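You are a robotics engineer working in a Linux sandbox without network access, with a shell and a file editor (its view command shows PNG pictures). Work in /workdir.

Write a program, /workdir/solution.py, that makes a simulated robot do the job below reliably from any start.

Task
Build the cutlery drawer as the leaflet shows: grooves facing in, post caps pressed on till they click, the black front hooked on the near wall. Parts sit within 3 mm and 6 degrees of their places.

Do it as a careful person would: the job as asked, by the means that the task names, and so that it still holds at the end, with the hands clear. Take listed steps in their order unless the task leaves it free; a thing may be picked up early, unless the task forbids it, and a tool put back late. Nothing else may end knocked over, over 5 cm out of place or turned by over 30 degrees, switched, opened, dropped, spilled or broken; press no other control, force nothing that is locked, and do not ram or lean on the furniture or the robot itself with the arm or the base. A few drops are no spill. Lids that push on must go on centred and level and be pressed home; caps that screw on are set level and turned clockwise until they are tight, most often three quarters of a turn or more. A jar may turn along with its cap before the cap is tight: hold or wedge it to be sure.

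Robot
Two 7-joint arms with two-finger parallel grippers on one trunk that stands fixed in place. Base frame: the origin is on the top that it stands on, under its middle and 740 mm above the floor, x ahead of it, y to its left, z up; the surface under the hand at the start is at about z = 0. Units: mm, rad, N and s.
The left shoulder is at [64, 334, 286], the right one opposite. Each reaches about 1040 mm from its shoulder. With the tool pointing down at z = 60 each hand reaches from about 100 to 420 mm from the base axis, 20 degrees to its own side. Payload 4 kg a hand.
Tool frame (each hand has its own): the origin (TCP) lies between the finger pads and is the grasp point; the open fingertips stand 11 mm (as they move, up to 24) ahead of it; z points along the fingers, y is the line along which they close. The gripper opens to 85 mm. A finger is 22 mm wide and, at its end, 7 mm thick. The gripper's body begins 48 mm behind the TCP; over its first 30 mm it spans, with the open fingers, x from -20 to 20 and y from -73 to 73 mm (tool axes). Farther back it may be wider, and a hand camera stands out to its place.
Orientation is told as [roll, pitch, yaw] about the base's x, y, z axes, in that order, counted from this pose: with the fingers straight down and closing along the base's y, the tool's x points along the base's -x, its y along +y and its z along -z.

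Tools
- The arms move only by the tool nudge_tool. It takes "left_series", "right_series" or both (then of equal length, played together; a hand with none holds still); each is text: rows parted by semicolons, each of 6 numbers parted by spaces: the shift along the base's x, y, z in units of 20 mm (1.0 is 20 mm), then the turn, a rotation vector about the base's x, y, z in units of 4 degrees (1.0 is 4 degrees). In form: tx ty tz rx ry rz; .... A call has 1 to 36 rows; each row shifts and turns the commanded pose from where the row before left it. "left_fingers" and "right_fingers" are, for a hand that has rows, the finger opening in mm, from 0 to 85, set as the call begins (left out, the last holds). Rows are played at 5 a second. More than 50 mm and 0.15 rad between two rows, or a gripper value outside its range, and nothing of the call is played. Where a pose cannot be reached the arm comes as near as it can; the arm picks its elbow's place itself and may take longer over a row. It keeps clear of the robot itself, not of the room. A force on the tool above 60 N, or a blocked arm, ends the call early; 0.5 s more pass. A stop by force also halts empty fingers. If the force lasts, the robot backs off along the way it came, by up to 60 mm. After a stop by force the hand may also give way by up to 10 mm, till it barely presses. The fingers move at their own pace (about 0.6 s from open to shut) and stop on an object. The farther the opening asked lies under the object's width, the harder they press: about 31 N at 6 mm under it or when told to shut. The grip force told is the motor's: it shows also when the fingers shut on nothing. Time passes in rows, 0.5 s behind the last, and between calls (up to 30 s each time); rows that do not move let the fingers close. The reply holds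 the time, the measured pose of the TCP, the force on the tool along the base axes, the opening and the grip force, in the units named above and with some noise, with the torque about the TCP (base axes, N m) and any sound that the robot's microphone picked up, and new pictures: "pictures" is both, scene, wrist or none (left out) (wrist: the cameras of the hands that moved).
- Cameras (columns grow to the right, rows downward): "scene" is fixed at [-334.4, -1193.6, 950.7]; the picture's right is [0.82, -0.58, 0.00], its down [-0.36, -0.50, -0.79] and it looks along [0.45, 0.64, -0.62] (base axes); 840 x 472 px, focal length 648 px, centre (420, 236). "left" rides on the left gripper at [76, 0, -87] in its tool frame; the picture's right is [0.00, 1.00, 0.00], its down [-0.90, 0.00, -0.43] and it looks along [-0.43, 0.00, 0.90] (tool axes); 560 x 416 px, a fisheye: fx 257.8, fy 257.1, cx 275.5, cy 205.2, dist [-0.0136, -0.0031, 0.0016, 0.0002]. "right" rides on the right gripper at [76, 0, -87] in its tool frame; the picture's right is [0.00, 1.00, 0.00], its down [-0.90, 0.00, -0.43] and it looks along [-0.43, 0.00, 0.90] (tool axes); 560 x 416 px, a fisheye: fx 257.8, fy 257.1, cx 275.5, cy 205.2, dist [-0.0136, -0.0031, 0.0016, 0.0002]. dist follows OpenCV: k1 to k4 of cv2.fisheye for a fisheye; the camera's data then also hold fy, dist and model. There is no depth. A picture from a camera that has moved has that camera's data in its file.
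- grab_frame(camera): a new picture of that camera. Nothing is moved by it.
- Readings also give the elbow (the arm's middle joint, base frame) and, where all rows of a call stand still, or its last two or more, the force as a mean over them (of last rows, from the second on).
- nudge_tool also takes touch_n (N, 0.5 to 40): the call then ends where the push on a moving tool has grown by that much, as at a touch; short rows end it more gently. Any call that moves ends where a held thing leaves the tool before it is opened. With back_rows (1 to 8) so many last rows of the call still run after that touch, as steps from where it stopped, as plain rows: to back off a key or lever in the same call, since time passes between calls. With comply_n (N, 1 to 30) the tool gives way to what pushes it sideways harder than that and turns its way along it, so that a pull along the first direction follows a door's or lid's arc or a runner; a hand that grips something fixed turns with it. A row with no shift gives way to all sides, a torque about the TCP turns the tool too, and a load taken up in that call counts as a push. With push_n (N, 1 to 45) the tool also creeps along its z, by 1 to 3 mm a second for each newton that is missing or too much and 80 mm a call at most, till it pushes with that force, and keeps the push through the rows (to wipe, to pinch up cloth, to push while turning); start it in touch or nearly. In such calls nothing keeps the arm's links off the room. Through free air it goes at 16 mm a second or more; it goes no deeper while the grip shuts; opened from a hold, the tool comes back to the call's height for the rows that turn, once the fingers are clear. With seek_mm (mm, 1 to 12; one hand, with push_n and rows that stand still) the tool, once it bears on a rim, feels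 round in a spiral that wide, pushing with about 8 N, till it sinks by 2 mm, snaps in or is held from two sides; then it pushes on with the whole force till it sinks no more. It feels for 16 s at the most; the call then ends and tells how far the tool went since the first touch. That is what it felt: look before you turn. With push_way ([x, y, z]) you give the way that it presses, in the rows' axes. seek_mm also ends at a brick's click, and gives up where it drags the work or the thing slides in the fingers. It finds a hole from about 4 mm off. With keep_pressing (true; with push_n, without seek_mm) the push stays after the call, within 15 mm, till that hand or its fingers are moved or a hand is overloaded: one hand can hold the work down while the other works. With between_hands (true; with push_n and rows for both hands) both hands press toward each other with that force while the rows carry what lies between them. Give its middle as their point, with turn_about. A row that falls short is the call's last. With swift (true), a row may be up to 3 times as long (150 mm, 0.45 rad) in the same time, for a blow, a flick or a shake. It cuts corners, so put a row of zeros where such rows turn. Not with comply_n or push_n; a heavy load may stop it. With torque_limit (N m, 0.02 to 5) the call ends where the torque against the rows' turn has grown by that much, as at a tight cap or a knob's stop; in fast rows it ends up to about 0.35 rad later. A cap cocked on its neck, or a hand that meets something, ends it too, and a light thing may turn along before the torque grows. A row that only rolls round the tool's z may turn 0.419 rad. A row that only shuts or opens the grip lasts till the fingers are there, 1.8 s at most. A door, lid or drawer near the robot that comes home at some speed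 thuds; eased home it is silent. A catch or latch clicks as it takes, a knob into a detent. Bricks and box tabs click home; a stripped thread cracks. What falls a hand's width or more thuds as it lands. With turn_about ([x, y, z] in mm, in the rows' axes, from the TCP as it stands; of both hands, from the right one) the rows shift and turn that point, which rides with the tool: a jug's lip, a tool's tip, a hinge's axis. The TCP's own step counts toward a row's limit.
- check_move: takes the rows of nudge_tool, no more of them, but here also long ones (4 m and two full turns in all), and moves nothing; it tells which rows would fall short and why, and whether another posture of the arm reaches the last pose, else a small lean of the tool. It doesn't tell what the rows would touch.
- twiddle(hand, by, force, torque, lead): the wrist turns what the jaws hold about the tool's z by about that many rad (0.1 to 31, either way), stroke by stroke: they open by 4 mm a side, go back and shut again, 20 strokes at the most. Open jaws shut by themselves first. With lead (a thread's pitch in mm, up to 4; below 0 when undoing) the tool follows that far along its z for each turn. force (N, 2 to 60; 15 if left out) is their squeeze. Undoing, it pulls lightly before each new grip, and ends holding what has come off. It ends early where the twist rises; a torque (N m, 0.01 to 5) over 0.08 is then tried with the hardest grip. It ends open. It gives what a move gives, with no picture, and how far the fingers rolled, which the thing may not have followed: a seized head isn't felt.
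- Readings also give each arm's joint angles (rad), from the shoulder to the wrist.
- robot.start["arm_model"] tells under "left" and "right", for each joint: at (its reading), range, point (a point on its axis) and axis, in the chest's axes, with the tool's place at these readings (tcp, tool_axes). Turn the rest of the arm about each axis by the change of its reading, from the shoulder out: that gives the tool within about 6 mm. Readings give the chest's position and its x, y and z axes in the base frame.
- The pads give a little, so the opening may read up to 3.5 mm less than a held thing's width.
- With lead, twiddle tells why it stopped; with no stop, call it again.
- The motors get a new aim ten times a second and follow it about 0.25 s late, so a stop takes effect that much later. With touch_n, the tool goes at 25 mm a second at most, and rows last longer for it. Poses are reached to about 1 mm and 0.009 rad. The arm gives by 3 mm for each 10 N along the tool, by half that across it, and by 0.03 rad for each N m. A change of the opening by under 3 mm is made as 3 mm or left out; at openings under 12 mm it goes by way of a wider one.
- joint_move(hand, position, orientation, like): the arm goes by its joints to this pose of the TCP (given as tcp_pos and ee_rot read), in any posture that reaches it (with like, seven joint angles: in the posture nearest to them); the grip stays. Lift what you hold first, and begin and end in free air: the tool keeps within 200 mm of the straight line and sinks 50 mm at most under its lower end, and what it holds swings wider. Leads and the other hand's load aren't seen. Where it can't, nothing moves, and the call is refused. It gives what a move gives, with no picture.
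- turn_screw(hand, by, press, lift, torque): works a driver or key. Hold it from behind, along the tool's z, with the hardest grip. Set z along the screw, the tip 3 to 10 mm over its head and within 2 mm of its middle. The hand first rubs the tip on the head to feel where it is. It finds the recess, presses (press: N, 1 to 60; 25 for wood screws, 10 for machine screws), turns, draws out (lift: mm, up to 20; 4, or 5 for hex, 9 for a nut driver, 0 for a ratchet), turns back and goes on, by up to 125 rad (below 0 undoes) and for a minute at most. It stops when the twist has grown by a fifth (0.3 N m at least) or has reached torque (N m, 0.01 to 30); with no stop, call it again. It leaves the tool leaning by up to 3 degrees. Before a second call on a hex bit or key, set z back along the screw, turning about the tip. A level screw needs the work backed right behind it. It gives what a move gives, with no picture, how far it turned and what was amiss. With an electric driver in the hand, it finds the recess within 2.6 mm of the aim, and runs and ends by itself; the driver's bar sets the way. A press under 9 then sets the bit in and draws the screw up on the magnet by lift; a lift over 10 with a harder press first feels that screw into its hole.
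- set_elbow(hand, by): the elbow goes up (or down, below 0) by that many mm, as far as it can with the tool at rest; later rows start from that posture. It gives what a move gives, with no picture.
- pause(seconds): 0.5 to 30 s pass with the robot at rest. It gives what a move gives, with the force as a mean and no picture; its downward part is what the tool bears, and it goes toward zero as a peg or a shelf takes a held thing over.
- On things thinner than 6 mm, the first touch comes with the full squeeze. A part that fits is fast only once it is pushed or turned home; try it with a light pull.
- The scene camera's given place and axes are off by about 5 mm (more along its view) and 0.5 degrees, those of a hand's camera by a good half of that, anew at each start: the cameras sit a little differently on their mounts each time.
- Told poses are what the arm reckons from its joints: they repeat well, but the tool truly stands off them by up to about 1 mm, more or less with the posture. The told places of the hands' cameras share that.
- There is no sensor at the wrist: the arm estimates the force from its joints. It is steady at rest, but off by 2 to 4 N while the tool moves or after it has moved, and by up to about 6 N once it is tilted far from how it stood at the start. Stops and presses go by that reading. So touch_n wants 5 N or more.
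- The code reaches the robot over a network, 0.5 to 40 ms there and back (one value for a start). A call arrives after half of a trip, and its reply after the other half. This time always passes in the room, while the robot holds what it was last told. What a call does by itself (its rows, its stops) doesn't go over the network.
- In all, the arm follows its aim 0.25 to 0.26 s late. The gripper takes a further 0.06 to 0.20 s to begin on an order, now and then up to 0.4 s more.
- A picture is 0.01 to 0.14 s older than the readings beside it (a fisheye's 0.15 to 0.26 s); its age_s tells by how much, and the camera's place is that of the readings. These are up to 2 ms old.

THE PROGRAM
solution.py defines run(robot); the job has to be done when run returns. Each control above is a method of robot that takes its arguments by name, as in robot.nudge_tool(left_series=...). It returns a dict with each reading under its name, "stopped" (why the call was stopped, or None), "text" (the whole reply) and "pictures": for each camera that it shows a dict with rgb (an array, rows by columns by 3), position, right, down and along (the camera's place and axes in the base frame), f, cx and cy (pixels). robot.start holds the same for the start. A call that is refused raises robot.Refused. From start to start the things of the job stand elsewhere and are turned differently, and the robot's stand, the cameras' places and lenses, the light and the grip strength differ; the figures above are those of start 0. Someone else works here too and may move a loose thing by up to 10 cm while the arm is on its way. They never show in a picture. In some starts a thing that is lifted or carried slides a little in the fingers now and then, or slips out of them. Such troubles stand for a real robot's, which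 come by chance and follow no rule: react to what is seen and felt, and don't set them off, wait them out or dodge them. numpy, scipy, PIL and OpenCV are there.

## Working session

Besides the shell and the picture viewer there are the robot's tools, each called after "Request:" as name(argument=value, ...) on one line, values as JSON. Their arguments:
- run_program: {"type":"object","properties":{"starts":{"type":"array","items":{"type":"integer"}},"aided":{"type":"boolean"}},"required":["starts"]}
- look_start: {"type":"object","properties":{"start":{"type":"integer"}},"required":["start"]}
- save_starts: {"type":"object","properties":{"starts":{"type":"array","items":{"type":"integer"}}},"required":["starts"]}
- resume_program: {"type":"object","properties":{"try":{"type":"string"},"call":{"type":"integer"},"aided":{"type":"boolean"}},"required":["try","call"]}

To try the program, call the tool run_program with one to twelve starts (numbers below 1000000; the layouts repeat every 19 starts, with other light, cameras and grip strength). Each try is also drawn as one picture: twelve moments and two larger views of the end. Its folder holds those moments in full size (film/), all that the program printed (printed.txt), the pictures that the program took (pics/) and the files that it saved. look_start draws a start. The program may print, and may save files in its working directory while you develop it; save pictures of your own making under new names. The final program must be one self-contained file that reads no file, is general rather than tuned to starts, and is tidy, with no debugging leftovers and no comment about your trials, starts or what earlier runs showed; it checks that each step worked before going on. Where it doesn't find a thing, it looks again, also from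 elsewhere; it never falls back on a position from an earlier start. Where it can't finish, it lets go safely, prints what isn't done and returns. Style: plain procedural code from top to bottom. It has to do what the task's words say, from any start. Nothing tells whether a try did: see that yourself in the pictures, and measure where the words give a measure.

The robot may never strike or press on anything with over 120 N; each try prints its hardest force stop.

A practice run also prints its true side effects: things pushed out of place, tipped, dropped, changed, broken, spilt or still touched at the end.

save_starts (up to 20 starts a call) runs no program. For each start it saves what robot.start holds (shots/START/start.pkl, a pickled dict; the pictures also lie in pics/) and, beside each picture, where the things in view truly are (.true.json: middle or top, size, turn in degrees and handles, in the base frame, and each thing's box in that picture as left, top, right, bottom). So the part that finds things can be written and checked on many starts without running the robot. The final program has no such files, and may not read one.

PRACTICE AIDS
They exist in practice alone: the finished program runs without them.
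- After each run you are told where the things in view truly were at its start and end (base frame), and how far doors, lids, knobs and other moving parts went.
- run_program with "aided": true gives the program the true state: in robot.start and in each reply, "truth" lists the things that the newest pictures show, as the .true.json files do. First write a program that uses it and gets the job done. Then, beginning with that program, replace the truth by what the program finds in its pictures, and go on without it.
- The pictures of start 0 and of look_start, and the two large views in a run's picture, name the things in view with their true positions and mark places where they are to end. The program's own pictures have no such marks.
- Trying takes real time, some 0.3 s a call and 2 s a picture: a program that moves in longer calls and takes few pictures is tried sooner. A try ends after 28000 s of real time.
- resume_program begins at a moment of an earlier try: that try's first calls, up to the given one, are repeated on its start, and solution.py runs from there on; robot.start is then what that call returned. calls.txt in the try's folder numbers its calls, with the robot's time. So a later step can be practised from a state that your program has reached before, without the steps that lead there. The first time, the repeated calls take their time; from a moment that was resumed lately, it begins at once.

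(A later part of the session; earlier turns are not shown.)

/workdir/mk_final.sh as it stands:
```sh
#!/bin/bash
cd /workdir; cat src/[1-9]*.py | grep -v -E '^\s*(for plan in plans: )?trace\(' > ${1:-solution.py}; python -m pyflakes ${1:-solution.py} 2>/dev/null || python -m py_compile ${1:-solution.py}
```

```bash
cd /workdir && ./mk_final.sh && python dev/lint.py solution.py; grep -n "trace\|truth\|pickle\|open(" solution.py; awk 'length>120' solution.py; wc -l solution.py; mkdir -p src_033 && cp src/*.py src_033/ && cp solution.py src_033/solution_033.txt; grep -n "#" solution.py | grep -v -- "-----" | cut -c1-170
```

```text
unused globals []
undefined top form
undefined top y
undefined top x
2189 solution.py
22:cell = SimpleNamespace()  # what is known of the robot and the things, filled in by run()
85:DOWN = pose(rx=np.pi)  # fingers down, the camera on the +x side
90:# A shape is a set of boxes (x0, x1, y0, y1, z0, z1) with points along its edges. A part's
91:# x runs along it, its grooves or hooks face +y and its origin is the middle of its foot.
100:    bulk: np.ndarray  # its boxes and what else of it a hand has to keep clear of
171:    tub.edges = tub.edges[(np.abs(points[:, :2]) < (33, 21)).any(1) & (points[:, 2] > 50)]  # all but its rim is rounded
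205:RACK, RAIL, FLOOR, RIM = 4.0, 14.0, 12.0, 72.0  # heights of the racks' slots and rails, the drawer's floor and posts
206:WORKPLACE = np.array([(-320, 100, -560, 480, -10, 300)])  # this job's part of the bench, in the drawer's frame
223:SEATS = {  # the leaflet's steps in order, in the drawer's frame
278:TINTS = {  # warmth, greenness and lightness, as logarithms against the white plate: mean, spread
435:    total, weights = 0.4e-6, 1e-6  # what no view shows stays undecided
590:CAMERA = np.array([76.0, 0.0, -87.0])  # in the tool's frame
591:HIGH = 330.0  # a height of the TCP that clears all that stands on the bench
592:TOLD_AXES = np.diag([-1, 1, -1])  # the tool's axes where its orientation is told as zero
631:    beyond = -np.sign(cell.shoulder[hand][1]) * tool[1, 3]  # how far it is on the other arm's side
635:        return np.inf  # behind the shoulder, where the arm winds up
643:        return np.inf  # the mast between the arms
648:            return np.inf  # the leaflets that stand behind the drawer
841:        if stopped == SHORT:  # a step towards its own side gives the arm room again
873:    if joints[5] < 0:  # the wrist has flipped: it is swung out straight, and rolled back there
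916:    cell.astray = []  # parts that may have fallen, as they were last known; without a score, only roughly
923:    cell.drawer_for = {}  # the drawer's pose as each arm reckons it
1046:# For each form: how far down the fingertips take it and how much wider they open; where along it
1047:# they may take it (towards the camera, best first); in how many turns it fits its seat; and how far
1048:# above its seat it has something to enter.
1064:    if form is BIN:  # or by one of its walls
1072:        if form in (SHORT_WALL, CROSS_DIVIDER):  # from beyond its end, the camera sees less well where that is
1141:    write_off(in_stock(form)[0])  # to be stood up somewhere else
1152:        cell.shunned.append(part.at @ plan.grip)  # till the hand has got there
1175:    miss = unpose(between(load.part.at @ load.grip, measured(hand))) * (1, 0, 1, 0, 1, 0)  # the jaws centre it sideways
1186:    there = between(measured(hand), tool)[2, 3] < 4  # the fingertips may touch what the part stands on or beside
1393:    if form in BOARDS:  # first by its sides, then by an edge across it
1455:    for feel in ({"seek_mm": 5}, {}):  # a cap that slips straight onto its peg leaves nothing to feel for
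1507:    clicked = cell.clicks > len(SEATS[CAP]) - len(free_seats(CAP))  # each cap clicks once
1513:SHADES = {  # the further tints of a part's shaded sides
1516:LIKELY, SURE = 0.87, 0.96  # scores of a fit
1517:TELLTALES = {  # lines and patches that look uneven only if the part lies the way round that is supposed
1537:    if form is BIN:  # its inside may be too dark to have a colour
1595:        moves[:, :10, 0] *= half[0] / half[2]  # a long part may be far out along its length
1688:    if form in RAILS:  # colours tell least how a board is rolled about its long edges
1724:    if form.cuts and part.at[2, 2] < 0:  # a wall is the same either way up
1738:    if form is FRONT:  # or by its handle
1740:    if form is BIN:  # or lengthwise, or by one of its walls
1792:    spares = {18: 0, 7: 4}  # how much wider than the part the fingers open, and the cost of that
1999:    wanted = 12 * 2 ** (tries % 5)  # a short way at first, then longer ones and in other directions
2003:            end = pose(*4 * unit(shift[:3, 3])) @ shift @ start  # the arm gives by that much
2026:    cell.shunned.append(tool)  # should this fail, another grip is tried
2145:            if len(free_seats(form)) < count:  # it was found in its seat
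```

Request:
run_program(starts=[159,160,161,162,163,164,165,166,167,168,169,170])

```text
start 159: the program ran to its end; ended at 990 s after 500 calls; force stops 0; side effects: none; picture: runs/033_start159/film.png
truly, at the start (base frame, mm): long drawer wall middle [290.0, 45.0, 34.0], turned -90.0 degrees; short drawer wall middle [260.0, -480.0, 34.0], turned 180.0 degrees; drawer bin middle [416.0, -493.0, 28.0], turned -174.0 degrees; long drawer wall middle [345.0, 45.0, 34.0], turned -90.0 degrees; short drawer wall middle [260.0, -524.0, 34.0], turned 180.0 degrees; drawer bin middle [323.0, -748.0, 28.0], turned -81.0 degrees; long divider middle [400.0, 45.0, 25.0], turned -90.0 degrees; cross divider middle [260.0, -568.0, 25.0], turned 0.0 degrees; cross divider middle [260.0, -612.0, 25.0], turned 0.0 degrees; cross divider middle [260.0, -656.0, 25.0], turned 0.0 degrees; hook-on drawer front middle [212.0, 45.0, 44.0], turned -90.0 degrees; post cap middle [145.0, -170.0, 8.0], turned -56.0 degrees; post cap middle [162.0, -232.0, 8.0], turned -77.0 degrees; post cap middle [108.0, -254.0, 8.0], turned 173.0 degrees; post cap middle [185.0, -336.0, 8.0], turned -95.0 degrees; drawer leaflet middle [576.0, -10.0, 133.0], turned -95.0 degrees
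truly, at the end (base frame, mm): long drawer wall middle [430.0, -281.0, 42.0], turned -90.0 degrees; short drawer wall middle [338.0, -411.0, 42.0], turned 180.0 degrees; drawer bin middle [295.0, -249.0, 40.0], turned -90.0 degrees; long drawer wall middle [249.0, -280.0, 42.0], turned 90.0 degrees; short drawer wall middle [340.0, -151.0, 42.0], turned 0.0 degrees; drawer bin middle [383.0, -313.0, 40.0], turned -90.0 degrees; long divider middle [339.0, -281.0, 33.0], turned -90.0 degrees; cross divider middle [339.0, -280.0, 33.0], turned 0.0 degrees; cross divider middle [339.0, -345.0, 33.0], turned 0.0 degrees; cross divider middle [339.0, -217.0, 33.0], turned 0.0 degrees; hook-on drawer front middle [226.0, -280.0, 48.0], turned -90.0 degrees; post cap middle [249.0, -410.0, 80.0], turned -142.0 degrees; post cap middle [249.0, -150.0, 80.0], turned -79.0 degrees; post cap middle [429.0, -411.0, 80.0], turned -30.0 degrees; post cap middle [429.0, -151.0, 80.0], turned -63.0 degrees; light leaflet middle [576.0, 565.0, 133.0], turned 90.0 degrees
Setback: the short wall has slid in the fingers
The drawer is built.

start 160: the program ran to its end; ended at 1028 s after 518 calls; force stops 0; side effects: none; picture: runs/033_start160/film.png
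truly, at the start (base frame, mm): long drawer wall middle [290.0, 45.0, 34.0], turned -90.0 degrees; short drawer wall middle [260.0, -480.0, 34.0], turned 180.0 degrees; drawer bin middle [413.0, -540.0, 28.0], turned -84.0 degrees; long drawer wall middle [345.0, 45.0, 34.0], turned -90.0 degrees; short drawer wall middle [260.0, -524.0, 34.0], turned 180.0 degrees; drawer bin middle [254.0, -754.0, 28.0], turned -67.0 degrees; long divider middle [400.0, 45.0, 25.0], turned -90.0 degrees; cross divider middle [260.0, -568.0, 25.0], turned 0.0 degrees; cross divider middle [260.0, -612.0, 25.0], turned 0.0 degrees; cross divider middle [260.0, -656.0, 25.0], turned 0.0 degrees; hook-on drawer front middle [212.0, 45.0, 44.0], turned -90.0 degrees; post cap middle [142.0, -183.0, 8.0], turned -72.0 degrees; post cap middle [208.0, -260.0, 8.0], turned -95.0 degrees; post cap middle [127.0, -231.0, 8.0], turned -22.0 degrees; post cap middle [138.0, -389.0, 8.0], turned 156.0 degrees; drawer leaflet middle [584.0, 16.0, 133.0], turned -91.0 degrees
truly, at the end (base frame, mm): long drawer wall middle [430.0, -282.0, 42.0], turned -90.0 degrees; short drawer wall middle [340.0, -150.0, 42.0], turned 0.0 degrees; drawer bin middle [383.0, -313.0, 40.0], turned -90.0 degrees; long drawer wall middle [249.0, -281.0, 42.0], turned 90.0 degrees; short drawer wall middle [339.0, -411.0, 42.0], turned 180.0 degrees; drawer bin middle [296.0, -249.0, 40.0], turned 90.0 degrees; long divider middle [339.0, -281.0, 33.0], turned -90.0 degrees; cross divider middle [340.0, -282.0, 33.0], turned 0.0 degrees; cross divider middle [339.0, -346.0, 33.0], turned 0.0 degrees; cross divider middle [340.0, -217.0, 33.0], turned 0.0 degrees; hook-on drawer front middle [226.0, -282.0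, 48.0], turned -90.0 degrees; post cap middle [250.0, -411.0, 80.0], turned -163.0 degrees; post cap middle [250.0, -151.0, 80.0], turned -96.0 degrees; post cap middle [430.0, -151.0, 80.0], turned 39.0 degrees; post cap middle [430.0, -411.0, 80.0], turned 124.0 degrees; gooseneck spout middle [425.0, 489.0, 95.0], turned 0.0 degrees
Setback: the long wall has slid in the fingers
Setback: the bin is not in the fingers
The drawer is built.

start 161: the program ran to its end; ended at 881 s after 440 calls; force stops 0; side effects: none; picture: runs/033_start161/film.png
truly, at the start (base frame, mm): long drawer wall middle [340.0, 495.0, 34.0], turned -90.0 degrees; short drawer wall middle [310.0, -30.0, 34.0], turned 180.0 degrees; drawer bin middle [448.0, -88.0, 28.0], turned 1.0 degrees; long drawer wall middle [395.0, 495.0, 34.0], turned -90.0 degrees; short drawer wall middle [310.0, -74.0, 34.0], turned 180.0 degrees; drawer bin middle [460.0, -310.0, 28.0], turned 167.0 degrees; long divider middle [450.0, 495.0, 25.0], turned -90.0 degrees; cross divider middle [310.0, -118.0, 25.0], turned 0.0 degrees; cross divider middle [310.0, -162.0, 25.0], turned 0.0 degrees; cross divider middle [310.0, -206.0, 25.0], turned 0.0 degrees; hook-on drawer front middle [262.0, 495.0, 44.0], turned -90.0 degrees; post cap middle [161.0, 169.0, 8.0], turned -54.0 degrees; post cap middle [235.0, 280.0, 8.0], turned -95.0 degrees; post cap middle [245.0, 85.0, 8.0], turned -60.0 degrees; post cap middle [183.0, 56.0, 8.0], turned 136.0 degrees; side sprayer middle [473.0, 800.0, 73.0], turned -90.0 degrees
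truly, at the end (base frame, mm): long drawer wall middle [299.0, 169.0, 42.0], turned 90.0 degrees; short drawer wall middle [389.0, 39.0, 42.0], turned 180.0 degrees; drawer bin middle [346.0, 201.0, 40.0], turned 90.0 degrees; long drawer wall middle [480.0, 169.0, 42.0], turned -90.0 degrees; short drawer wall middle [390.0, 300.0, 42.0], turned 0.0 degrees; drawer bin middle [435.0, 138.0, 40.0], turned -90.0 degrees; long divider middle [389.0, 169.0, 33.0], turned -90.0 degrees; cross divider middle [389.0, 169.0, 33.0], turned 0.0 degrees; cross divider middle [389.0, 233.0, 33.0], turned 0.0 degrees; cross divider middle [389.0, 105.0, 33.0], turned 0.0 degrees; hook-on drawer front middle [276.0, 170.0, 48.0], turned -90.0 degrees; post cap middle [299.0, 299.0, 80.0], turned -117.0 degrees; post cap middle [480.0, 40.0, 80.0], turned -125.0 degrees; post cap middle [300.0, 39.0, 80.0], turned -60.0 degrees; post cap middle [479.0, 300.0, 80.0], turned -164.0 degrees; side sprayer middle [473.0, 800.0, 73.0], turned -90.0 degrees
The drawer is built.

start 162: the program ran to its end; ended at 943 s after 474 calls; force stops 0; side effects: none; picture: runs/033_start162/film.png
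truly, at the start (base frame, mm): long drawer wall middle [340.0, 495.0, 34.0], turned -90.0 degrees; short drawer wall middle [310.0, -30.0, 34.0], turned 180.0 degrees; drawer bin middle [375.0, -308.0, 28.0], turned -91.0 degrees; long drawer wall middle [395.0, 495.0, 34.0], turned -90.0 degrees; short drawer wall middle [310.0, -74.0, 34.0], turned 180.0 degrees; drawer bin middle [462.0, -172.0, 28.0], turned -52.0 degrees; long divider middle [450.0, 495.0, 25.0], turned -90.0 degrees; cross divider middle [310.0, -118.0, 25.0], turned 0.0 degrees; cross divider middle [310.0, -162.0, 25.0], turned 0.0 degrees; cross divider middle [310.0, -206.0, 25.0], turned 0.0 degrees; hook-on drawer front middle [262.0, 495.0, 44.0], turned -90.0 degrees; post cap middle [137.0, 142.0, 8.0], turned -5.0 degrees; post cap middle [236.0, 276.0, 8.0], turned -84.0 degrees; post cap middle [185.0, 169.0, 8.0], turned -104.0 degrees; post cap middle [247.0, 190.0, 8.0], turned -104.0 degrees; drawer leaflet middle [642.0, 382.0, 133.0], turned -89.0 degrees
truly, at the end (base frame, mm): long drawer wall middle [299.0, 169.0, 42.0], turned 90.0 degrees; short drawer wall middle [390.0, 39.0, 42.0], turned 180.0 degrees; drawer bin middle [434.0, 139.0, 40.0], turned -90.0 degrees; long drawer wall middle [480.0, 170.0, 42.0], turned -90.0 degrees; short drawer wall middle [391.0, 300.0, 42.0], turned 0.0 degrees; drawer bin middle [346.0, 202.0, 40.0], turned -90.0 degrees; long divider middle [390.0, 169.0, 33.0], turned -90.0 degrees; cross divider middle [390.0, 234.0, 33.0], turned 0.0 degrees; cross divider middle [390.0, 169.0, 33.0], turned 0.0 degrees; cross divider middle [390.0, 105.0, 33.0], turned 0.0 degrees; hook-on drawer front middle [276.0, 169.0, 48.0],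 turned -90.0 degrees; post cap middle [480.0, 299.0, 80.0], turned 84.0 degrees; post cap middle [299.0, 39.0, 80.0], turned -114.0 degrees; post cap middle [300.0, 299.0, 80.0], turned -166.0 degrees; post cap middle [479.0, 39.0, 80.0], turned -121.0 degrees; side sprayer middle [473.0, 800.0, 73.0], turned -90.0 degrees
Setback: the long wall has slid in the fingers
The drawer is built.

start 163: the program ran to its end; ended at 876 s after 430 calls; force stops 0; side effects: none; picture: runs/033_start163/film.png
truly, at the start (base frame, mm): long drawer wall middle [340.0, 495.0, 34.0], turned -90.0 degrees; short drawer wall middle [310.0, -30.0, 34.0], turned 180.0 degrees; drawer bin middle [472.0, -185.0, 28.0], turned 9.0 degrees; long drawer wall middle [395.0, 495.0, 34.0], turned -90.0 degrees; short drawer wall middle [310.0, -74.0, 34.0], turned 180.0 degrees; drawer bin middle [387.0, -320.0, 28.0], turned -179.0 degrees; long divider middle [450.0, 495.0, 25.0], turned -90.0 degrees; cross divider middle [310.0, -118.0, 25.0], turned 0.0 degrees; cross divider middle [310.0, -162.0, 25.0], turned 0.0 degrees; cross divider middle [310.0, -206.0, 25.0], turned 0.0 degrees; hook-on drawer front middle [262.0, 495.0, 44.0], turned -90.0 degrees; post cap middle [178.0, 145.0, 8.0], turned -99.0 degrees; post cap middle [242.0, 233.0, 8.0], turned -143.0 degrees; post cap middle [251.0, 129.0, 8.0], turned -76.0 degrees; post cap middle [214.0, 63.0, 8.0], turned -129.0 degrees; drawer leaflet middle [633.0, 410.0, 133.0], turned -86.0 degrees
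truly, at the end (base frame, mm): long drawer wall middle [299.0, 169.0, 42.0], turned 90.0 degrees; short drawer wall middle [390.0, 300.0, 42.0], turned 0.0 degrees; drawer bin middle [435.0, 138.0, 40.0], turned 90.0 degrees; long drawer wall middle [480.0, 169.0, 42.0], turned -90.0 degrees; short drawer wall middle [389.0, 39.0, 42.0], turned 180.0 degrees; drawer bin middle [346.0, 202.0, 40.0], turned -90.0 degrees; long divider middle [390.0, 169.0, 33.0], turned -90.0 degrees; cross divider middle [389.0, 105.0, 33.0], turned 0.0 degrees; cross divider middle [390.0, 169.0, 33.0], turned 0.0 degrees; cross divider middle [390.0, 233.0, 33.0], turned 0.0 degrees; hook-on drawer front middle [275.0, 170.0, 47.0], turned -90.0 degrees; post cap middle [300.0, 300.0, 80.0], turned -129.0 degrees; post cap middle [479.0, 39.0, 80.0], turned -173.0 degrees; post cap middle [299.0, 40.0, 80.0], turned -77.0 degrees; post cap middle [480.0, 299.0, 80.0], turned -72.0 degrees; side sprayer middle [473.0, 800.0, 73.0], turned -90.0 degrees
The drawer is built.

start 164: the program ran to its end; ended at 875 s after 440 calls; force stops 0; side effects: none; picture: runs/033_start164/film.png
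truly, at the start (base frame, mm): long drawer wall middle [340.0, 495.0, 34.0], turned -90.0 degrees; short drawer wall middle [310.0, -30.0, 34.0], turned 180.0 degrees; drawer bin middle [464.0, -142.0, 28.0], turned -84.0 degrees; long drawer wall middle [394.0, 460.0, 34.0], turned -90.0 degrees; short drawer wall middle [310.0, -74.0, 34.0], turned 180.0 degrees; drawer bin middle [448.0, -282.0, 28.0], turned -180.0 degrees; long divider middle [450.0, 495.0, 25.0], turned -90.0 degrees; cross divider middle [310.0, -118.0, 25.0], turned 0.0 degrees; cross divider middle [310.0, -162.0, 25.0], turned 0.0 degrees; cross divider middle [310.0, -206.0, 25.0], turned 0.0 degrees; hook-on drawer front middle [262.0, 495.0, 44.0], turned -90.0 degrees; post cap middle [161.0, 238.0, 8.0], turned -84.0 degrees; post cap middle [239.0, 241.0, 8.0], turned 156.0 degrees; post cap middle [189.0, 178.0, 8.0], turned -96.0 degrees; post cap middle [213.0, 37.0, 8.0], turned -101.0 degrees; side sprayer middle [473.0, 800.0, 73.0], turned -90.0 degrees
truly, at the end (base frame, mm): long drawer wall middle [299.0, 171.0, 42.0], turned 90.0 degrees; short drawer wall middle [389.0, 40.0, 42.0], turned -180.0 degrees; drawer bin middle [345.0, 203.0, 40.0], turned -90.0 degrees; long drawer wall middle [480.0, 171.0, 42.0], turned -90.0 degrees; short drawer wall middle [390.0, 301.0, 42.0], turned 0.0 degrees; drawer bin middle [433.0, 140.0, 40.0], turned -90.0 degrees; long divider middle [389.0, 171.0, 33.0], turned -90.0 degrees; cross divider middle [389.0, 107.0, 33.0], turned 0.0 degrees; cross divider middle [389.0, 172.0, 33.0], turned 0.0 degrees; cross divider middle [389.0, 235.0, 33.0], turned 0.0 degrees; hook-on drawer front middle [275.0, 172.0, 47.0], turned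 -90.0 degrees; post cap middle [299.0, 301.0, 80.0], turned -141.0 degrees; post cap middle [479.0, 40.0, 80.0], turned 126.0 degrees; post cap middle [299.0, 41.0, 80.0], turned -123.0 degrees; post cap middle [479.0, 300.0, 80.0], turned -42.0 degrees; side sprayer middle [473.0, 800.0, 73.0], turned -90.0 degrees
The drawer is built.

start 165: the program ran to its end; ended at 974 s after 503 calls; force stops 0; side effects: none; picture: runs/033_start165/film.png
truly, at the start (base frame, mm): long drawer wall middle [340.0, 495.0, 34.0], turned -90.0 degrees; short drawer wall middle [310.0, -30.0, 34.0], turned 180.0 degrees; drawer bin middle [462.0, -76.0, 28.0], turned 19.0 degrees; long drawer wall middle [395.0, 495.0, 34.0], turned -90.0 degrees; short drawer wall middle [310.0, -74.0, 34.0], turned 180.0 degrees; drawer bin middle [346.0, -304.0, 28.0], turned 165.0 degrees; long divider middle [450.0, 495.0, 25.0], turned -90.0 degrees; cross divider middle [310.0, -118.0, 25.0], turned 0.0 degrees; cross divider middle [310.0, -162.0, 25.0], turned 0.0 degrees; cross divider middle [310.0, -206.0, 25.0], turned 0.0 degrees; hook-on drawer front middle [262.0, 495.0, 44.0], turned -90.0 degrees; post cap middle [193.0, 260.0, 8.0], turned -90.0 degrees; post cap middle [171.0, 165.0, 8.0], turned -93.0 degrees; post cap middle [242.0, 152.0, 8.0], turned -122.0 degrees; post cap middle [260.0, 219.0, 8.0], turned -4.0 degrees; drawer leaflet middle [636.0, 378.0, 133.0], turned -93.0 degrees
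truly, at the end (base frame, mm): long drawer wall middle [299.0, 169.0, 42.0], turned 90.0 degrees; short drawer wall middle [390.0, 39.0, 42.0], turned -180.0 degrees; drawer bin middle [345.0, 201.0, 40.0], turned 91.0 degrees; long drawer wall middle [480.0, 168.0, 42.0], turned -90.0 degrees; short drawer wall middle [390.0, 299.0, 42.0], turned 0.0 degrees; drawer bin middle [434.0, 137.0, 40.0], turned -90.0 degrees; long divider middle [389.0, 169.0, 33.0], turned -90.0 degrees; cross divider middle [389.0, 169.0, 33.0], turned 0.0 degrees; cross divider middle [389.0, 233.0, 33.0], turned 0.0 degrees; cross divider middle [389.0, 104.0, 33.0], turned 0.0 degrees; hook-on drawer front middle [276.0, 169.0, 48.0], turned -90.0 degrees; post cap middle [300.0, 39.0, 80.0], turned -120.0 degrees; post cap middle [299.0, 299.0, 80.0], turned -153.0 degrees; post cap middle [479.0, 300.0, 80.0], turned -93.0 degrees; side sprayer middle [473.0, 800.0, 73.0], turned -90.0 degrees
Setback: the short wall has slid in the fingers
Setback: the short wall does not go into its place
The drawer is built.

start 166: the program ran to its end; ended at 927 s after 467 calls; force stops 0; side effects: none; picture: runs/033_start166/film.png
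truly, at the start (base frame, mm): long drawer wall middle [340.0, 495.0, 34.0], turned -90.0 degrees; short drawer wall middle [310.0, -30.0, 34.0], turned 180.0 degrees; drawer bin middle [464.0, -33.0, 28.0], turned 12.0 degrees; long drawer wall middle [395.0, 495.0, 34.0], turned -90.0 degrees; short drawer wall middle [310.0, -74.0, 34.0], turned 180.0 degrees; drawer bin middle [465.0, -249.0, 28.0], turned 111.0 degrees; long divider middle [450.0, 495.0, 25.0], turned -90.0 degrees; cross divider middle [310.0, -118.0, 25.0], turned 0.0 degrees; cross divider middle [310.0, -162.0, 25.0], turned 0.0 degrees; cross divider middle [310.0, -206.0, 25.0], turned 0.0 degrees; hook-on drawer front middle [262.0, 495.0, 44.0], turned -90.0 degrees; post cap middle [249.0, 251.0, 8.0], turned 123.0 degrees; post cap middle [189.0, 267.0, 8.0], turned -90.0 degrees; post cap middle [220.0, 162.0, 8.0], turned 25.0 degrees; post cap middle [230.0, 90.0, 8.0], turned -97.0 degrees; side sprayer middle [473.0, 800.0, 73.0], turned -90.0 degrees
truly, at the end (base frame, mm): long drawer wall middle [299.0, 169.0, 42.0], turned 90.0 degrees; short drawer wall middle [388.0, 39.0, 42.0], turned 180.0 degrees; drawer bin middle [345.0, 201.0, 40.0], turned 90.0 degrees; long drawer wall middle [480.0, 169.0, 42.0], turned -90.0 degrees; short drawer wall middle [389.0, 300.0, 42.0], turned 0.0 degrees; drawer bin middle [433.0, 138.0, 40.0], turned 90.0 degrees; long divider middle [389.0, 169.0, 33.0], turned -90.0 degrees; cross divider middle [389.0, 105.0, 33.0], turned 0.0 degrees; cross divider middle [389.0, 169.0, 33.0], turned 0.0 degrees; cross divider middle [390.0, 233.0, 33.0], turned 0.0 degrees; hook-on drawer front middle [276.0, 169.0, 48.0], turned -90.0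 degrees; post cap middle [299.0, 39.0, 80.0], turned 93.0 degrees; post cap middle [299.0, 299.0, 80.0], turned -119.0 degrees; post cap middle [479.0, 39.0, 80.0], turned -6.0 degrees; post cap middle [479.0, 299.0, 80.0], turned -39.0 degrees; side sprayer middle [473.0, 800.0, 73.0], turned -90.0 degrees
Setback: the post cap is not in the fingers
The drawer is built.

start 167: the program ran to its end; ended at 932 s after 459 calls; force stops 0; side effects: none; picture: runs/033_start167/film.png
truly, at the start (base frame, mm): long drawer wall middle [289.0, 77.0, 34.0], turned -89.0 degrees; short drawer wall middle [260.0, -480.0, 34.0], turned 180.0 degrees; drawer bin middle [399.0, -509.0, 28.0], turned 11.0 degrees; long drawer wall middle [345.0, 45.0, 34.0], turned -90.0 degrees; short drawer wall middle [260.0, -524.0, 34.0], turned 180.0 degrees; drawer bin middle [256.0, -790.0, 28.0], turned 1.0 degrees; long divider middle [400.0, 45.0, 25.0], turned -90.0 degrees; cross divider middle [260.0, -568.0, 25.0], turned 0.0 degrees; cross divider middle [260.0, -612.0, 25.0], turned 0.0 degrees; cross divider middle [260.0, -656.0, 25.0], turned 0.0 degrees; hook-on drawer front middle [212.0, 45.0, 44.0], turned -90.0 degrees; post cap middle [125.0, -190.0, 8.0], turned 103.0 degrees; post cap middle [199.0, -155.0, 8.0], turned 52.0 degrees; post cap middle [189.0, -210.0, 8.0], turned -100.0 degrees; post cap middle [167.0, -315.0, 8.0], turned -95.0 degrees; drawer leaflet middle [573.0, 3.0, 133.0], turned -95.0 degrees
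truly, at the end (base frame, mm): long drawer wall middle [430.0, -282.0, 42.0], turned -90.0 degrees; short drawer wall middle [339.0, -411.0, 42.0], turned 180.0 degrees; drawer bin middle [296.0, -249.0, 40.0], turned 90.0 degrees; long drawer wall middle [249.0, -281.0, 42.0], turned 90.0 degrees; short drawer wall middle [340.0, -151.0, 42.0], turned 0.0 degrees; drawer bin middle [383.0, -313.0, 40.0], turned 90.0 degrees; long divider middle [339.0, -281.0, 33.0], turned -90.0 degrees; cross divider middle [339.0, -281.0, 33.0], turned 0.0 degrees; cross divider middle [339.0, -345.0, 33.0], turned 0.0 degrees; cross divider middle [340.0, -217.0, 33.0], turned -1.0 degrees; hook-on drawer front middle [225.0, -281.0, 47.0], turned -90.0 degrees; post cap middle [250.0, -411.0, 80.0], turned 13.0 degrees; post cap middle [250.0, -151.0, 80.0], turned 48.0 degrees; post cap middle [430.0, -411.0, 80.0], turned 170.0 degrees; post cap middle [430.0, -151.0, 80.0], turned -66.0 degrees; gooseneck spout middle [425.0, 489.0, 95.0], turned 0.0 degrees
The drawer is built.

start 168: the program ran to its end; ended at 1147 s after 549 calls; force stops 0; side effects: none; picture: runs/033_start168/film.png
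truly, at the start (base frame, mm): long drawer wall middle [340.0, 495.0, 34.0], turned -90.0 degrees; short drawer wall middle [310.0, -30.0, 34.0], turned 180.0 degrees; drawer bin middle [465.0, -97.0, 28.0], turned 104.0 degrees; long drawer wall middle [505.0, 517.0, 30.0], turned -89.0 degrees; short drawer wall middle [310.0, -74.0, 34.0], turned 180.0 degrees; drawer bin middle [448.0, -201.0, 28.0], turned 11.0 degrees; long divider middle [450.0, 495.0, 25.0], turned -90.0 degrees; cross divider middle [310.0, -118.0, 25.0], turned 0.0 degrees; cross divider middle [310.0, -162.0, 25.0], turned 0.0 degrees; cross divider middle [310.0, -206.0, 25.0], turned 0.0 degrees; hook-on drawer front middle [262.0, 495.0, 44.0], turned -90.0 degrees; post cap middle [172.0, 246.0, 8.0], turned 3.0 degrees; post cap middle [167.0, 183.0, 8.0], turned -116.0 degrees; post cap middle [198.0, 130.0, 8.0], turned -112.0 degrees; post cap middle [257.0, 29.0, 8.0], turned 84.0 degrees; drawer leaflet middle [647.0, 396.0, 133.0], turned -89.0 degrees
truly, at the end (base frame, mm): long drawer wall middle [299.0, 169.0, 42.0], turned 90.0 degrees; short drawer wall middle [390.0, 40.0, 42.0], turned -180.0 degrees; drawer bin middle [346.0, 201.0, 40.0], turned 90.0 degrees; long drawer wall middle [480.0, 170.0, 42.0], turned -90.0 degrees; short drawer wall middle [390.0, 300.0, 42.0], turned 0.0 degrees; drawer bin middle [435.0, 139.0, 40.0], turned 90.0 degrees; long divider middle [390.0, 170.0, 33.0], turned -90.0 degrees; cross divider middle [390.0, 105.0, 33.0], turned 0.0 degrees; cross divider middle [390.0, 169.0, 33.0], turned 0.0 degrees; cross divider middle [391.0, 234.0, 33.0], turned 0.0 degrees; hook-on drawer front middle [276.0, 170.0, 47.0], turned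 -90.0 degrees; post cap middle [301.0, 40.0, 80.0], turned -24.0 degrees; post cap middle [299.0, 300.0, 80.0], turned 153.0 degrees; post cap middle [481.0, 41.0, 80.0], turned -141.0 degrees; post cap middle [479.0, 301.0, 80.0], turned 136.0 degrees; side sprayer middle [473.0, 800.0, 73.0], turned -90.0 degrees
Setback: no hand can take the post cap straight to its place
Setback: the post cap is not found where it was lost
The drawer is built.

start 169: the program ran to its end; ended at 1590 s after 792 calls; force stops 0; side effects: none; picture: runs/033_start169/film.png
truly, at the start (base frame, mm): long drawer wall middle [340.0, 495.0, 34.0], turned -90.0 degrees; short drawer wall middle [310.0, -30.0, 34.0], turned 180.0 degrees; drawer bin middle [122.0, 74.0, 28.0], turned -18.0 degrees; long drawer wall middle [395.0, 495.0, 34.0], turned -90.0 degrees; short drawer wall middle [310.0, -74.0, 34.0], turned 180.0 degrees; drawer bin middle [452.0, -292.0, 28.0], turned -74.0 degrees; long divider middle [450.0, 495.0, 25.0], turned -90.0 degrees; cross divider middle [310.0, -118.0, 25.0], turned 0.0 degrees; cross divider middle [310.0, -162.0, 25.0], turned 0.0 degrees; cross divider middle [310.0, -206.0, 25.0], turned 0.0 degrees; hook-on drawer front middle [262.0, 495.0, 44.0], turned -90.0 degrees; post cap middle [223.0, 282.0, 8.0], turned 40.0 degrees; post cap middle [215.0, 230.0, 8.0], turned -7.0 degrees; post cap middle [256.0, 138.0, 8.0], turned -107.0 degrees; post cap middle [216.0, 84.0, 8.0], turned -68.0 degrees; drawer bottom middle [390.0, 170.0, 40.0], turned -90.0 degrees
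truly, at the end (base frame, mm): long drawer wall middle [299.0, 170.0, 42.0], turned 90.0 degrees; short drawer wall middle [391.0, 300.0, 42.0], turned 0.0 degrees; drawer bin middle [346.0, 202.0, 40.0], turned 90.0 degrees; long drawer wall middle [480.0, 169.0, 42.0], turned -90.0 degrees; short drawer wall middle [389.0, 39.0, 42.0], turned 180.0 degrees; drawer bin middle [434.0, 138.0, 40.0], turned -90.0 degrees; long divider middle [390.0, 169.0, 33.0], turned -90.0 degrees; cross divider middle [390.0, 105.0, 33.0], turned 0.0 degrees; cross divider middle [390.0, 169.0, 33.0], turned 0.0 degrees; cross divider middle [390.0, 233.0, 33.0], turned 180.0 degrees; hook-on drawer front middle [275.0, 170.0, 47.0], turned -90.0 degrees; post cap middle [299.0, 40.0, 80.0], turned 23.0 degrees; post cap middle [479.0, 40.0, 80.0], turned -43.0 degrees; post cap middle [300.0, 300.0, 80.0], turned -77.0 degrees; post cap middle [480.0, 300.0, 80.0], turned -8.0 degrees; side sprayer middle [473.0, 800.0, 73.0], turned -90.0 degrees
Setback: the short wall is not in the fingers
Setback: the fingers met something on their way to the fallen short wall
Setback: the cross divider is not in the fingers
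Setback: the left hand did not get there (stopped in row 6 (left hand): the held thing left the tool; the commanded pose is now the measured one)
Setback: the post cap is not in the fingers
The drawer is built.

start 170: the program ran to its end; ended at 1165 s after 566 calls; force stops 0; side effects: none; picture: runs/033_start170/film.png
truly, at the start (base frame, mm): long drawer wall middle [290.0, 45.0, 34.0], turned -90.0 degrees; short drawer wall middle [260.0, -480.0, 34.0], turned 180.0 degrees; drawer bin middle [414.0, -518.0, 28.0], turned 13.0 degrees; long drawer wall middle [345.0, 45.0, 34.0], turned -90.0 degrees; short drawer wall middle [260.0, -524.0, 34.0], turned 180.0 degrees; drawer bin middle [408.0, -734.0, 28.0], turned -149.0 degrees; long divider middle [400.0, 45.0, 25.0], turned -90.0 degrees; cross divider middle [260.0, -568.0, 25.0], turned 0.0 degrees; cross divider middle [260.0, -612.0, 25.0], turned 0.0 degrees; cross divider middle [260.0, -656.0, 25.0], turned 0.0 degrees; hook-on drawer front middle [212.0, 45.0, 44.0], turned -90.0 degrees; post cap middle [154.0, -163.0, 8.0], turned -162.0 degrees; post cap middle [202.0, -158.0, 8.0], turned -86.0 degrees; post cap middle [162.0, -265.0, 8.0], turned 36.0 degrees; post cap middle [150.0, -328.0, 8.0], turned -76.0 degrees; drawer leaflet middle [584.0, -20.0, 133.0], turned -90.0 degrees
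truly, at the end (base frame, mm): long drawer wall middle [431.0, -281.0, 42.0], turned -90.0 degrees; short drawer wall middle [342.0, -149.0, 42.0], turned 0.0 degrees; drawer bin middle [297.0, -247.0, 40.0], turned 90.0 degrees; long drawer wall middle [250.0, -279.0, 42.0], turned 90.0 degrees; short drawer wall middle [340.0, -410.0, 42.0], turned 180.0 degrees; drawer bin middle [385.0, -312.0, 40.0], turned -90.0 degrees; long divider middle [341.0, -280.0, 33.0], turned -90.0 degrees; cross divider middle [340.0, -343.0, 33.0], turned -1.0 degrees; cross divider middle [341.0, -280.0, 33.0], turned 0.0 degrees; cross divider middle [342.0, -215.0, 33.0], turned -1.0 degrees; hook-on drawer front middle [227.0, -280.0, 48.0], turned -90.0 degrees; post cap middle [430.0, -410.0, 80.0], turned 106.0 degrees; post cap middle [251.0, -149.0, 80.0], turned -89.0 degrees; post cap middle [431.0, -150.0, 80.0], turned 96.0 degrees; post cap middle [250.0, -409.0, 80.0], turned -18.0 degrees; gooseneck spout middle [425.0, 489.0, 95.0], turned 0.0 degrees
Setback: the long wall is not in the fingers
Setback: the cross divider has slid in the fingers
Setback: the fingers met something on their way to the post cap
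The drawer is built.
```

View /workdir/runs/033_start165/film.png

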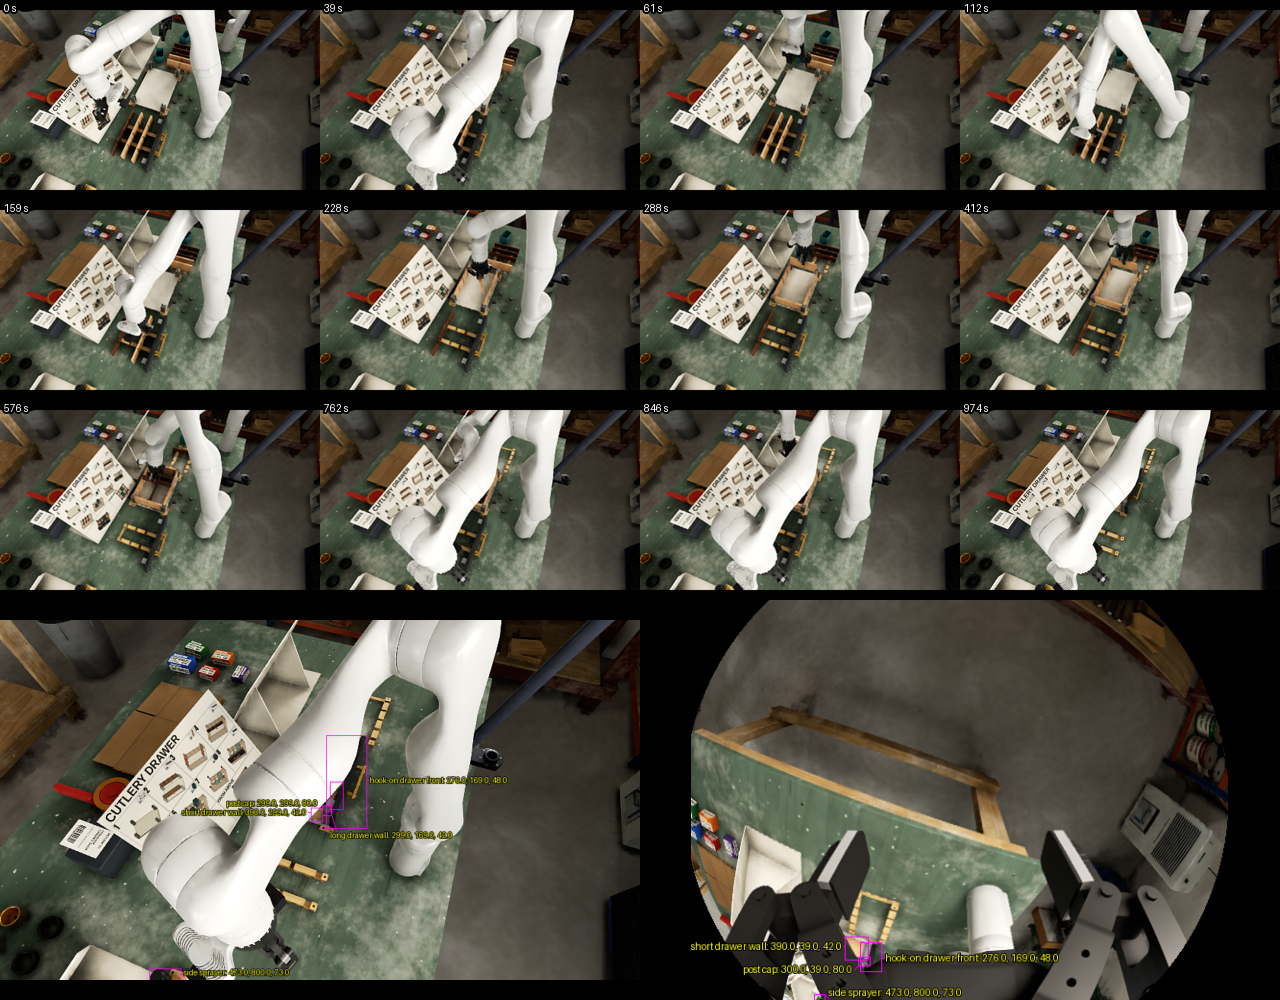

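```bash
cd /workdir; for s in 159 160 161 162 163 164 165 166 167 168 169 170; do echo -n "$s clicks: "; grep -c -i "snap\|click" runs/033_start$s/calls.txt; done; head -5 runs/033_start168/calls.txt | cut -c1-300; cat runs/033_start168/printed.txt | head; tail -n +330 runs/033_start168/calls.txt | cut -c1-150 | head -130
```

```text
159 clicks: 0
160 clicks: 0
161 clicks: 0
162 clicks: 0
163 clicks: 0
164 clicks: 0
165 clicks: 0
166 clicks: 0
167 clicks: 0
168 clicks: 0
169 clicks: 0
170 clicks: 0
1 1.2 s nudge_tool
2 1.9 s nudge_tool
3 4.2 s nudge_tool
4 6.4 s nudge_tool
5 8.5 s nudge_tool
Setback: no hand can take the post cap straight to its place
Setback: the post cap is not found where it was lost
The drawer is built.
330 655.4 s nudge_tool
331 656.5 s nudge_tool
332 658.6 s nudge_tool
333 659.4 s nudge_tool
334 673.1 s nudge_tool
335 675.4 s nudge_tool
336 677.5 s nudge_tool
337 680.2 s nudge_tool
338 680.9 s nudge_tool
339 682.1 s set_elbow
340 683.6 s nudge_tool
341 684.3 s nudge_tool
342 685.5 s nudge_tool
343 686.2 s nudge_tool
344 717.5 s nudge_tool
345 720.4 s nudge_tool
346 723.3 s nudge_tool
347 725.3 s nudge_tool
348 726.8 s nudge_tool
349 728.9 s nudge_tool
350 729.8 s nudge_tool
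351 731.4 s nudge_tool
352 732.9 s nudge_tool
353 734.6 s nudge_tool
354 737.3 s nudge_tool
355 738.1 s nudge_tool
356 738.8 s nudge_tool
357 740.3 s nudge_tool
358 741.5 s nudge_tool
359 744.9 s nudge_tool
360 746.7 s nudge_tool
361 747.8 s nudge_tool
362 750.1 s nudge_tool
363 752.5 s nudge_tool
364 753.5 s set_elbow
365 755.9 s nudge_tool
366 756.6 s nudge_tool
367 787.7 s set_elbow
368 789.8 s nudge_tool
369 791.3 s set_elbow
370 793.5 s nudge_tool
371 794.2 s nudge_tool
372 795.7 s nudge_tool
373 796.6 s nudge_tool
374 798.1 s nudge_tool
375 799.7 s nudge_tool
376 801.4 s nudge_tool
377 803.2 s set_elbow
378 805.3 s nudge_tool
379 807.3 s nudge_tool
380 808.0 s nudge_tool
381 808.7 s nudge_tool
382 810.3 s nudge_tool
383 811.4 s nudge_tool
384 818.5 s nudge_tool
385 820.0 s nudge_tool
386 821.2 s nudge_tool
387 822.2 s set_elbow
388 823.9 s nudge_tool
389 824.6 s nudge_tool
390 851.7 s nudge_tool
391 853.4 s nudge_tool
392 854.1 s nudge_tool
393 856.0 s nudge_tool
394 856.9 s nudge_tool
395 858.3 s nudge_tool
396 859.8 s nudge_tool
397 861.5 s nudge_tool
398 862.6 s set_elbow
399 864.7 s nudge_tool
400 865.5 s nudge_tool
401 866.2 s nudge_tool
402 867.8 s nudge_tool
403 868.9 s nudge_tool
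404 872.3 s nudge_tool
405 873.8 s nudge_tool
406 875.0 s nudge_tool
407 876.1 s set_elbow
408 877.8 s nudge_tool
409 878.5 s nudge_tool
410 894.2 s nudge_tool
411 896.7 s nudge_tool
412 898.8 s nudge_tool
413 900.3 s nudge_tool
414 901.5 s nudge_tool
415 902.2 s nudge_tool
416 904.4 s nudge_tool
417 905.1 s nudge_tool
418 907.4 s nudge_tool
419 909.8 s nudge_tool
420 910.5 s nudge_tool
421 913.7 s nudge_tool
422 915.2 s nudge_tool
423 917.2 s nudge_tool
424 918.9 s nudge_tool
425 919.6 s nudge_tool
426 922.1 s nudge_tool
427 924.4 s nudge_tool
428 925.2 s nudge_tool
429 926.9 s nudge_tool
430 927.6 s nudge_tool
431 932.4 s nudge_tool
432 934.2 s nudge_tool
433 934.9 s nudge_tool
434 936.8 s nudge_tool
435 938.6 s nudge_tool
436 939.3 s nudge_tool
437 941.6 s nudge_tool
438 944.1 s nudge_tool
439 944.8 s nudge_tool
440 945.9 s nudge_tool
441 946.6 s nudge_tool
442 951.7 s nudge_tool
443 953.4 s nudge_tool
444 954.2 s nudge_tool
445 955.3 s set_elbow
446 957.3 s nudge_tool
447 958.4 s set_elbow
448 960.1 s nudge_tool
449 960.9 s nudge_tool
450 962.2 s set_elbow
451 964.5 s nudge_tool
452 966.9 s nudge_tool
453 967.6 s nudge_tool
454 968.5 s nudge_tool
455 969.3 s nudge_tool
456 973.4 s nudge_tool
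457 975.2 s nudge_tool
458 975.9 s nudge_tool
459 977.9 s nudge_tool
```

```bash
cd /workdir && cat > dev/sheet.py <<'EOF'
import cv2,glob,numpy as np,sys
run,lo,hi=sys.argv[1],int(sys.argv[2]),int(sys.argv[3]); cols=int(sys.argv[4]) if len(sys.argv)>4 else 4
fs=[f for f in sorted(glob.glob(f'/workdir/runs/{run}/pics/*_[lr]*.png')) if lo<=int(f.split('/')[-1].split('_')[0])<=hi]
ims=[cv2.putText(cv2.resize(((cv2.imread(f)/255.)**0.75*255).astype(np.uint8),(448,333),interpolation=cv2.INTER_AREA),f.split('/')[-1],(5,20),0,0.6,(0,0,255),2) for f in fs]
while len(ims)%cols: ims.append(ims[0]*0)
cv2.imwrite('/workdir/dev/sheet_%s.png'%run[-3:],np.vstack([np.hstack(ims[i:i+cols]) for i in range(0,len(ims),cols)])); print(len(fs))
EOF
python dev/sheet.py 033_start165 455 503; python dev/sheet.py 033_start168 320 410
```

```text
7
12
```

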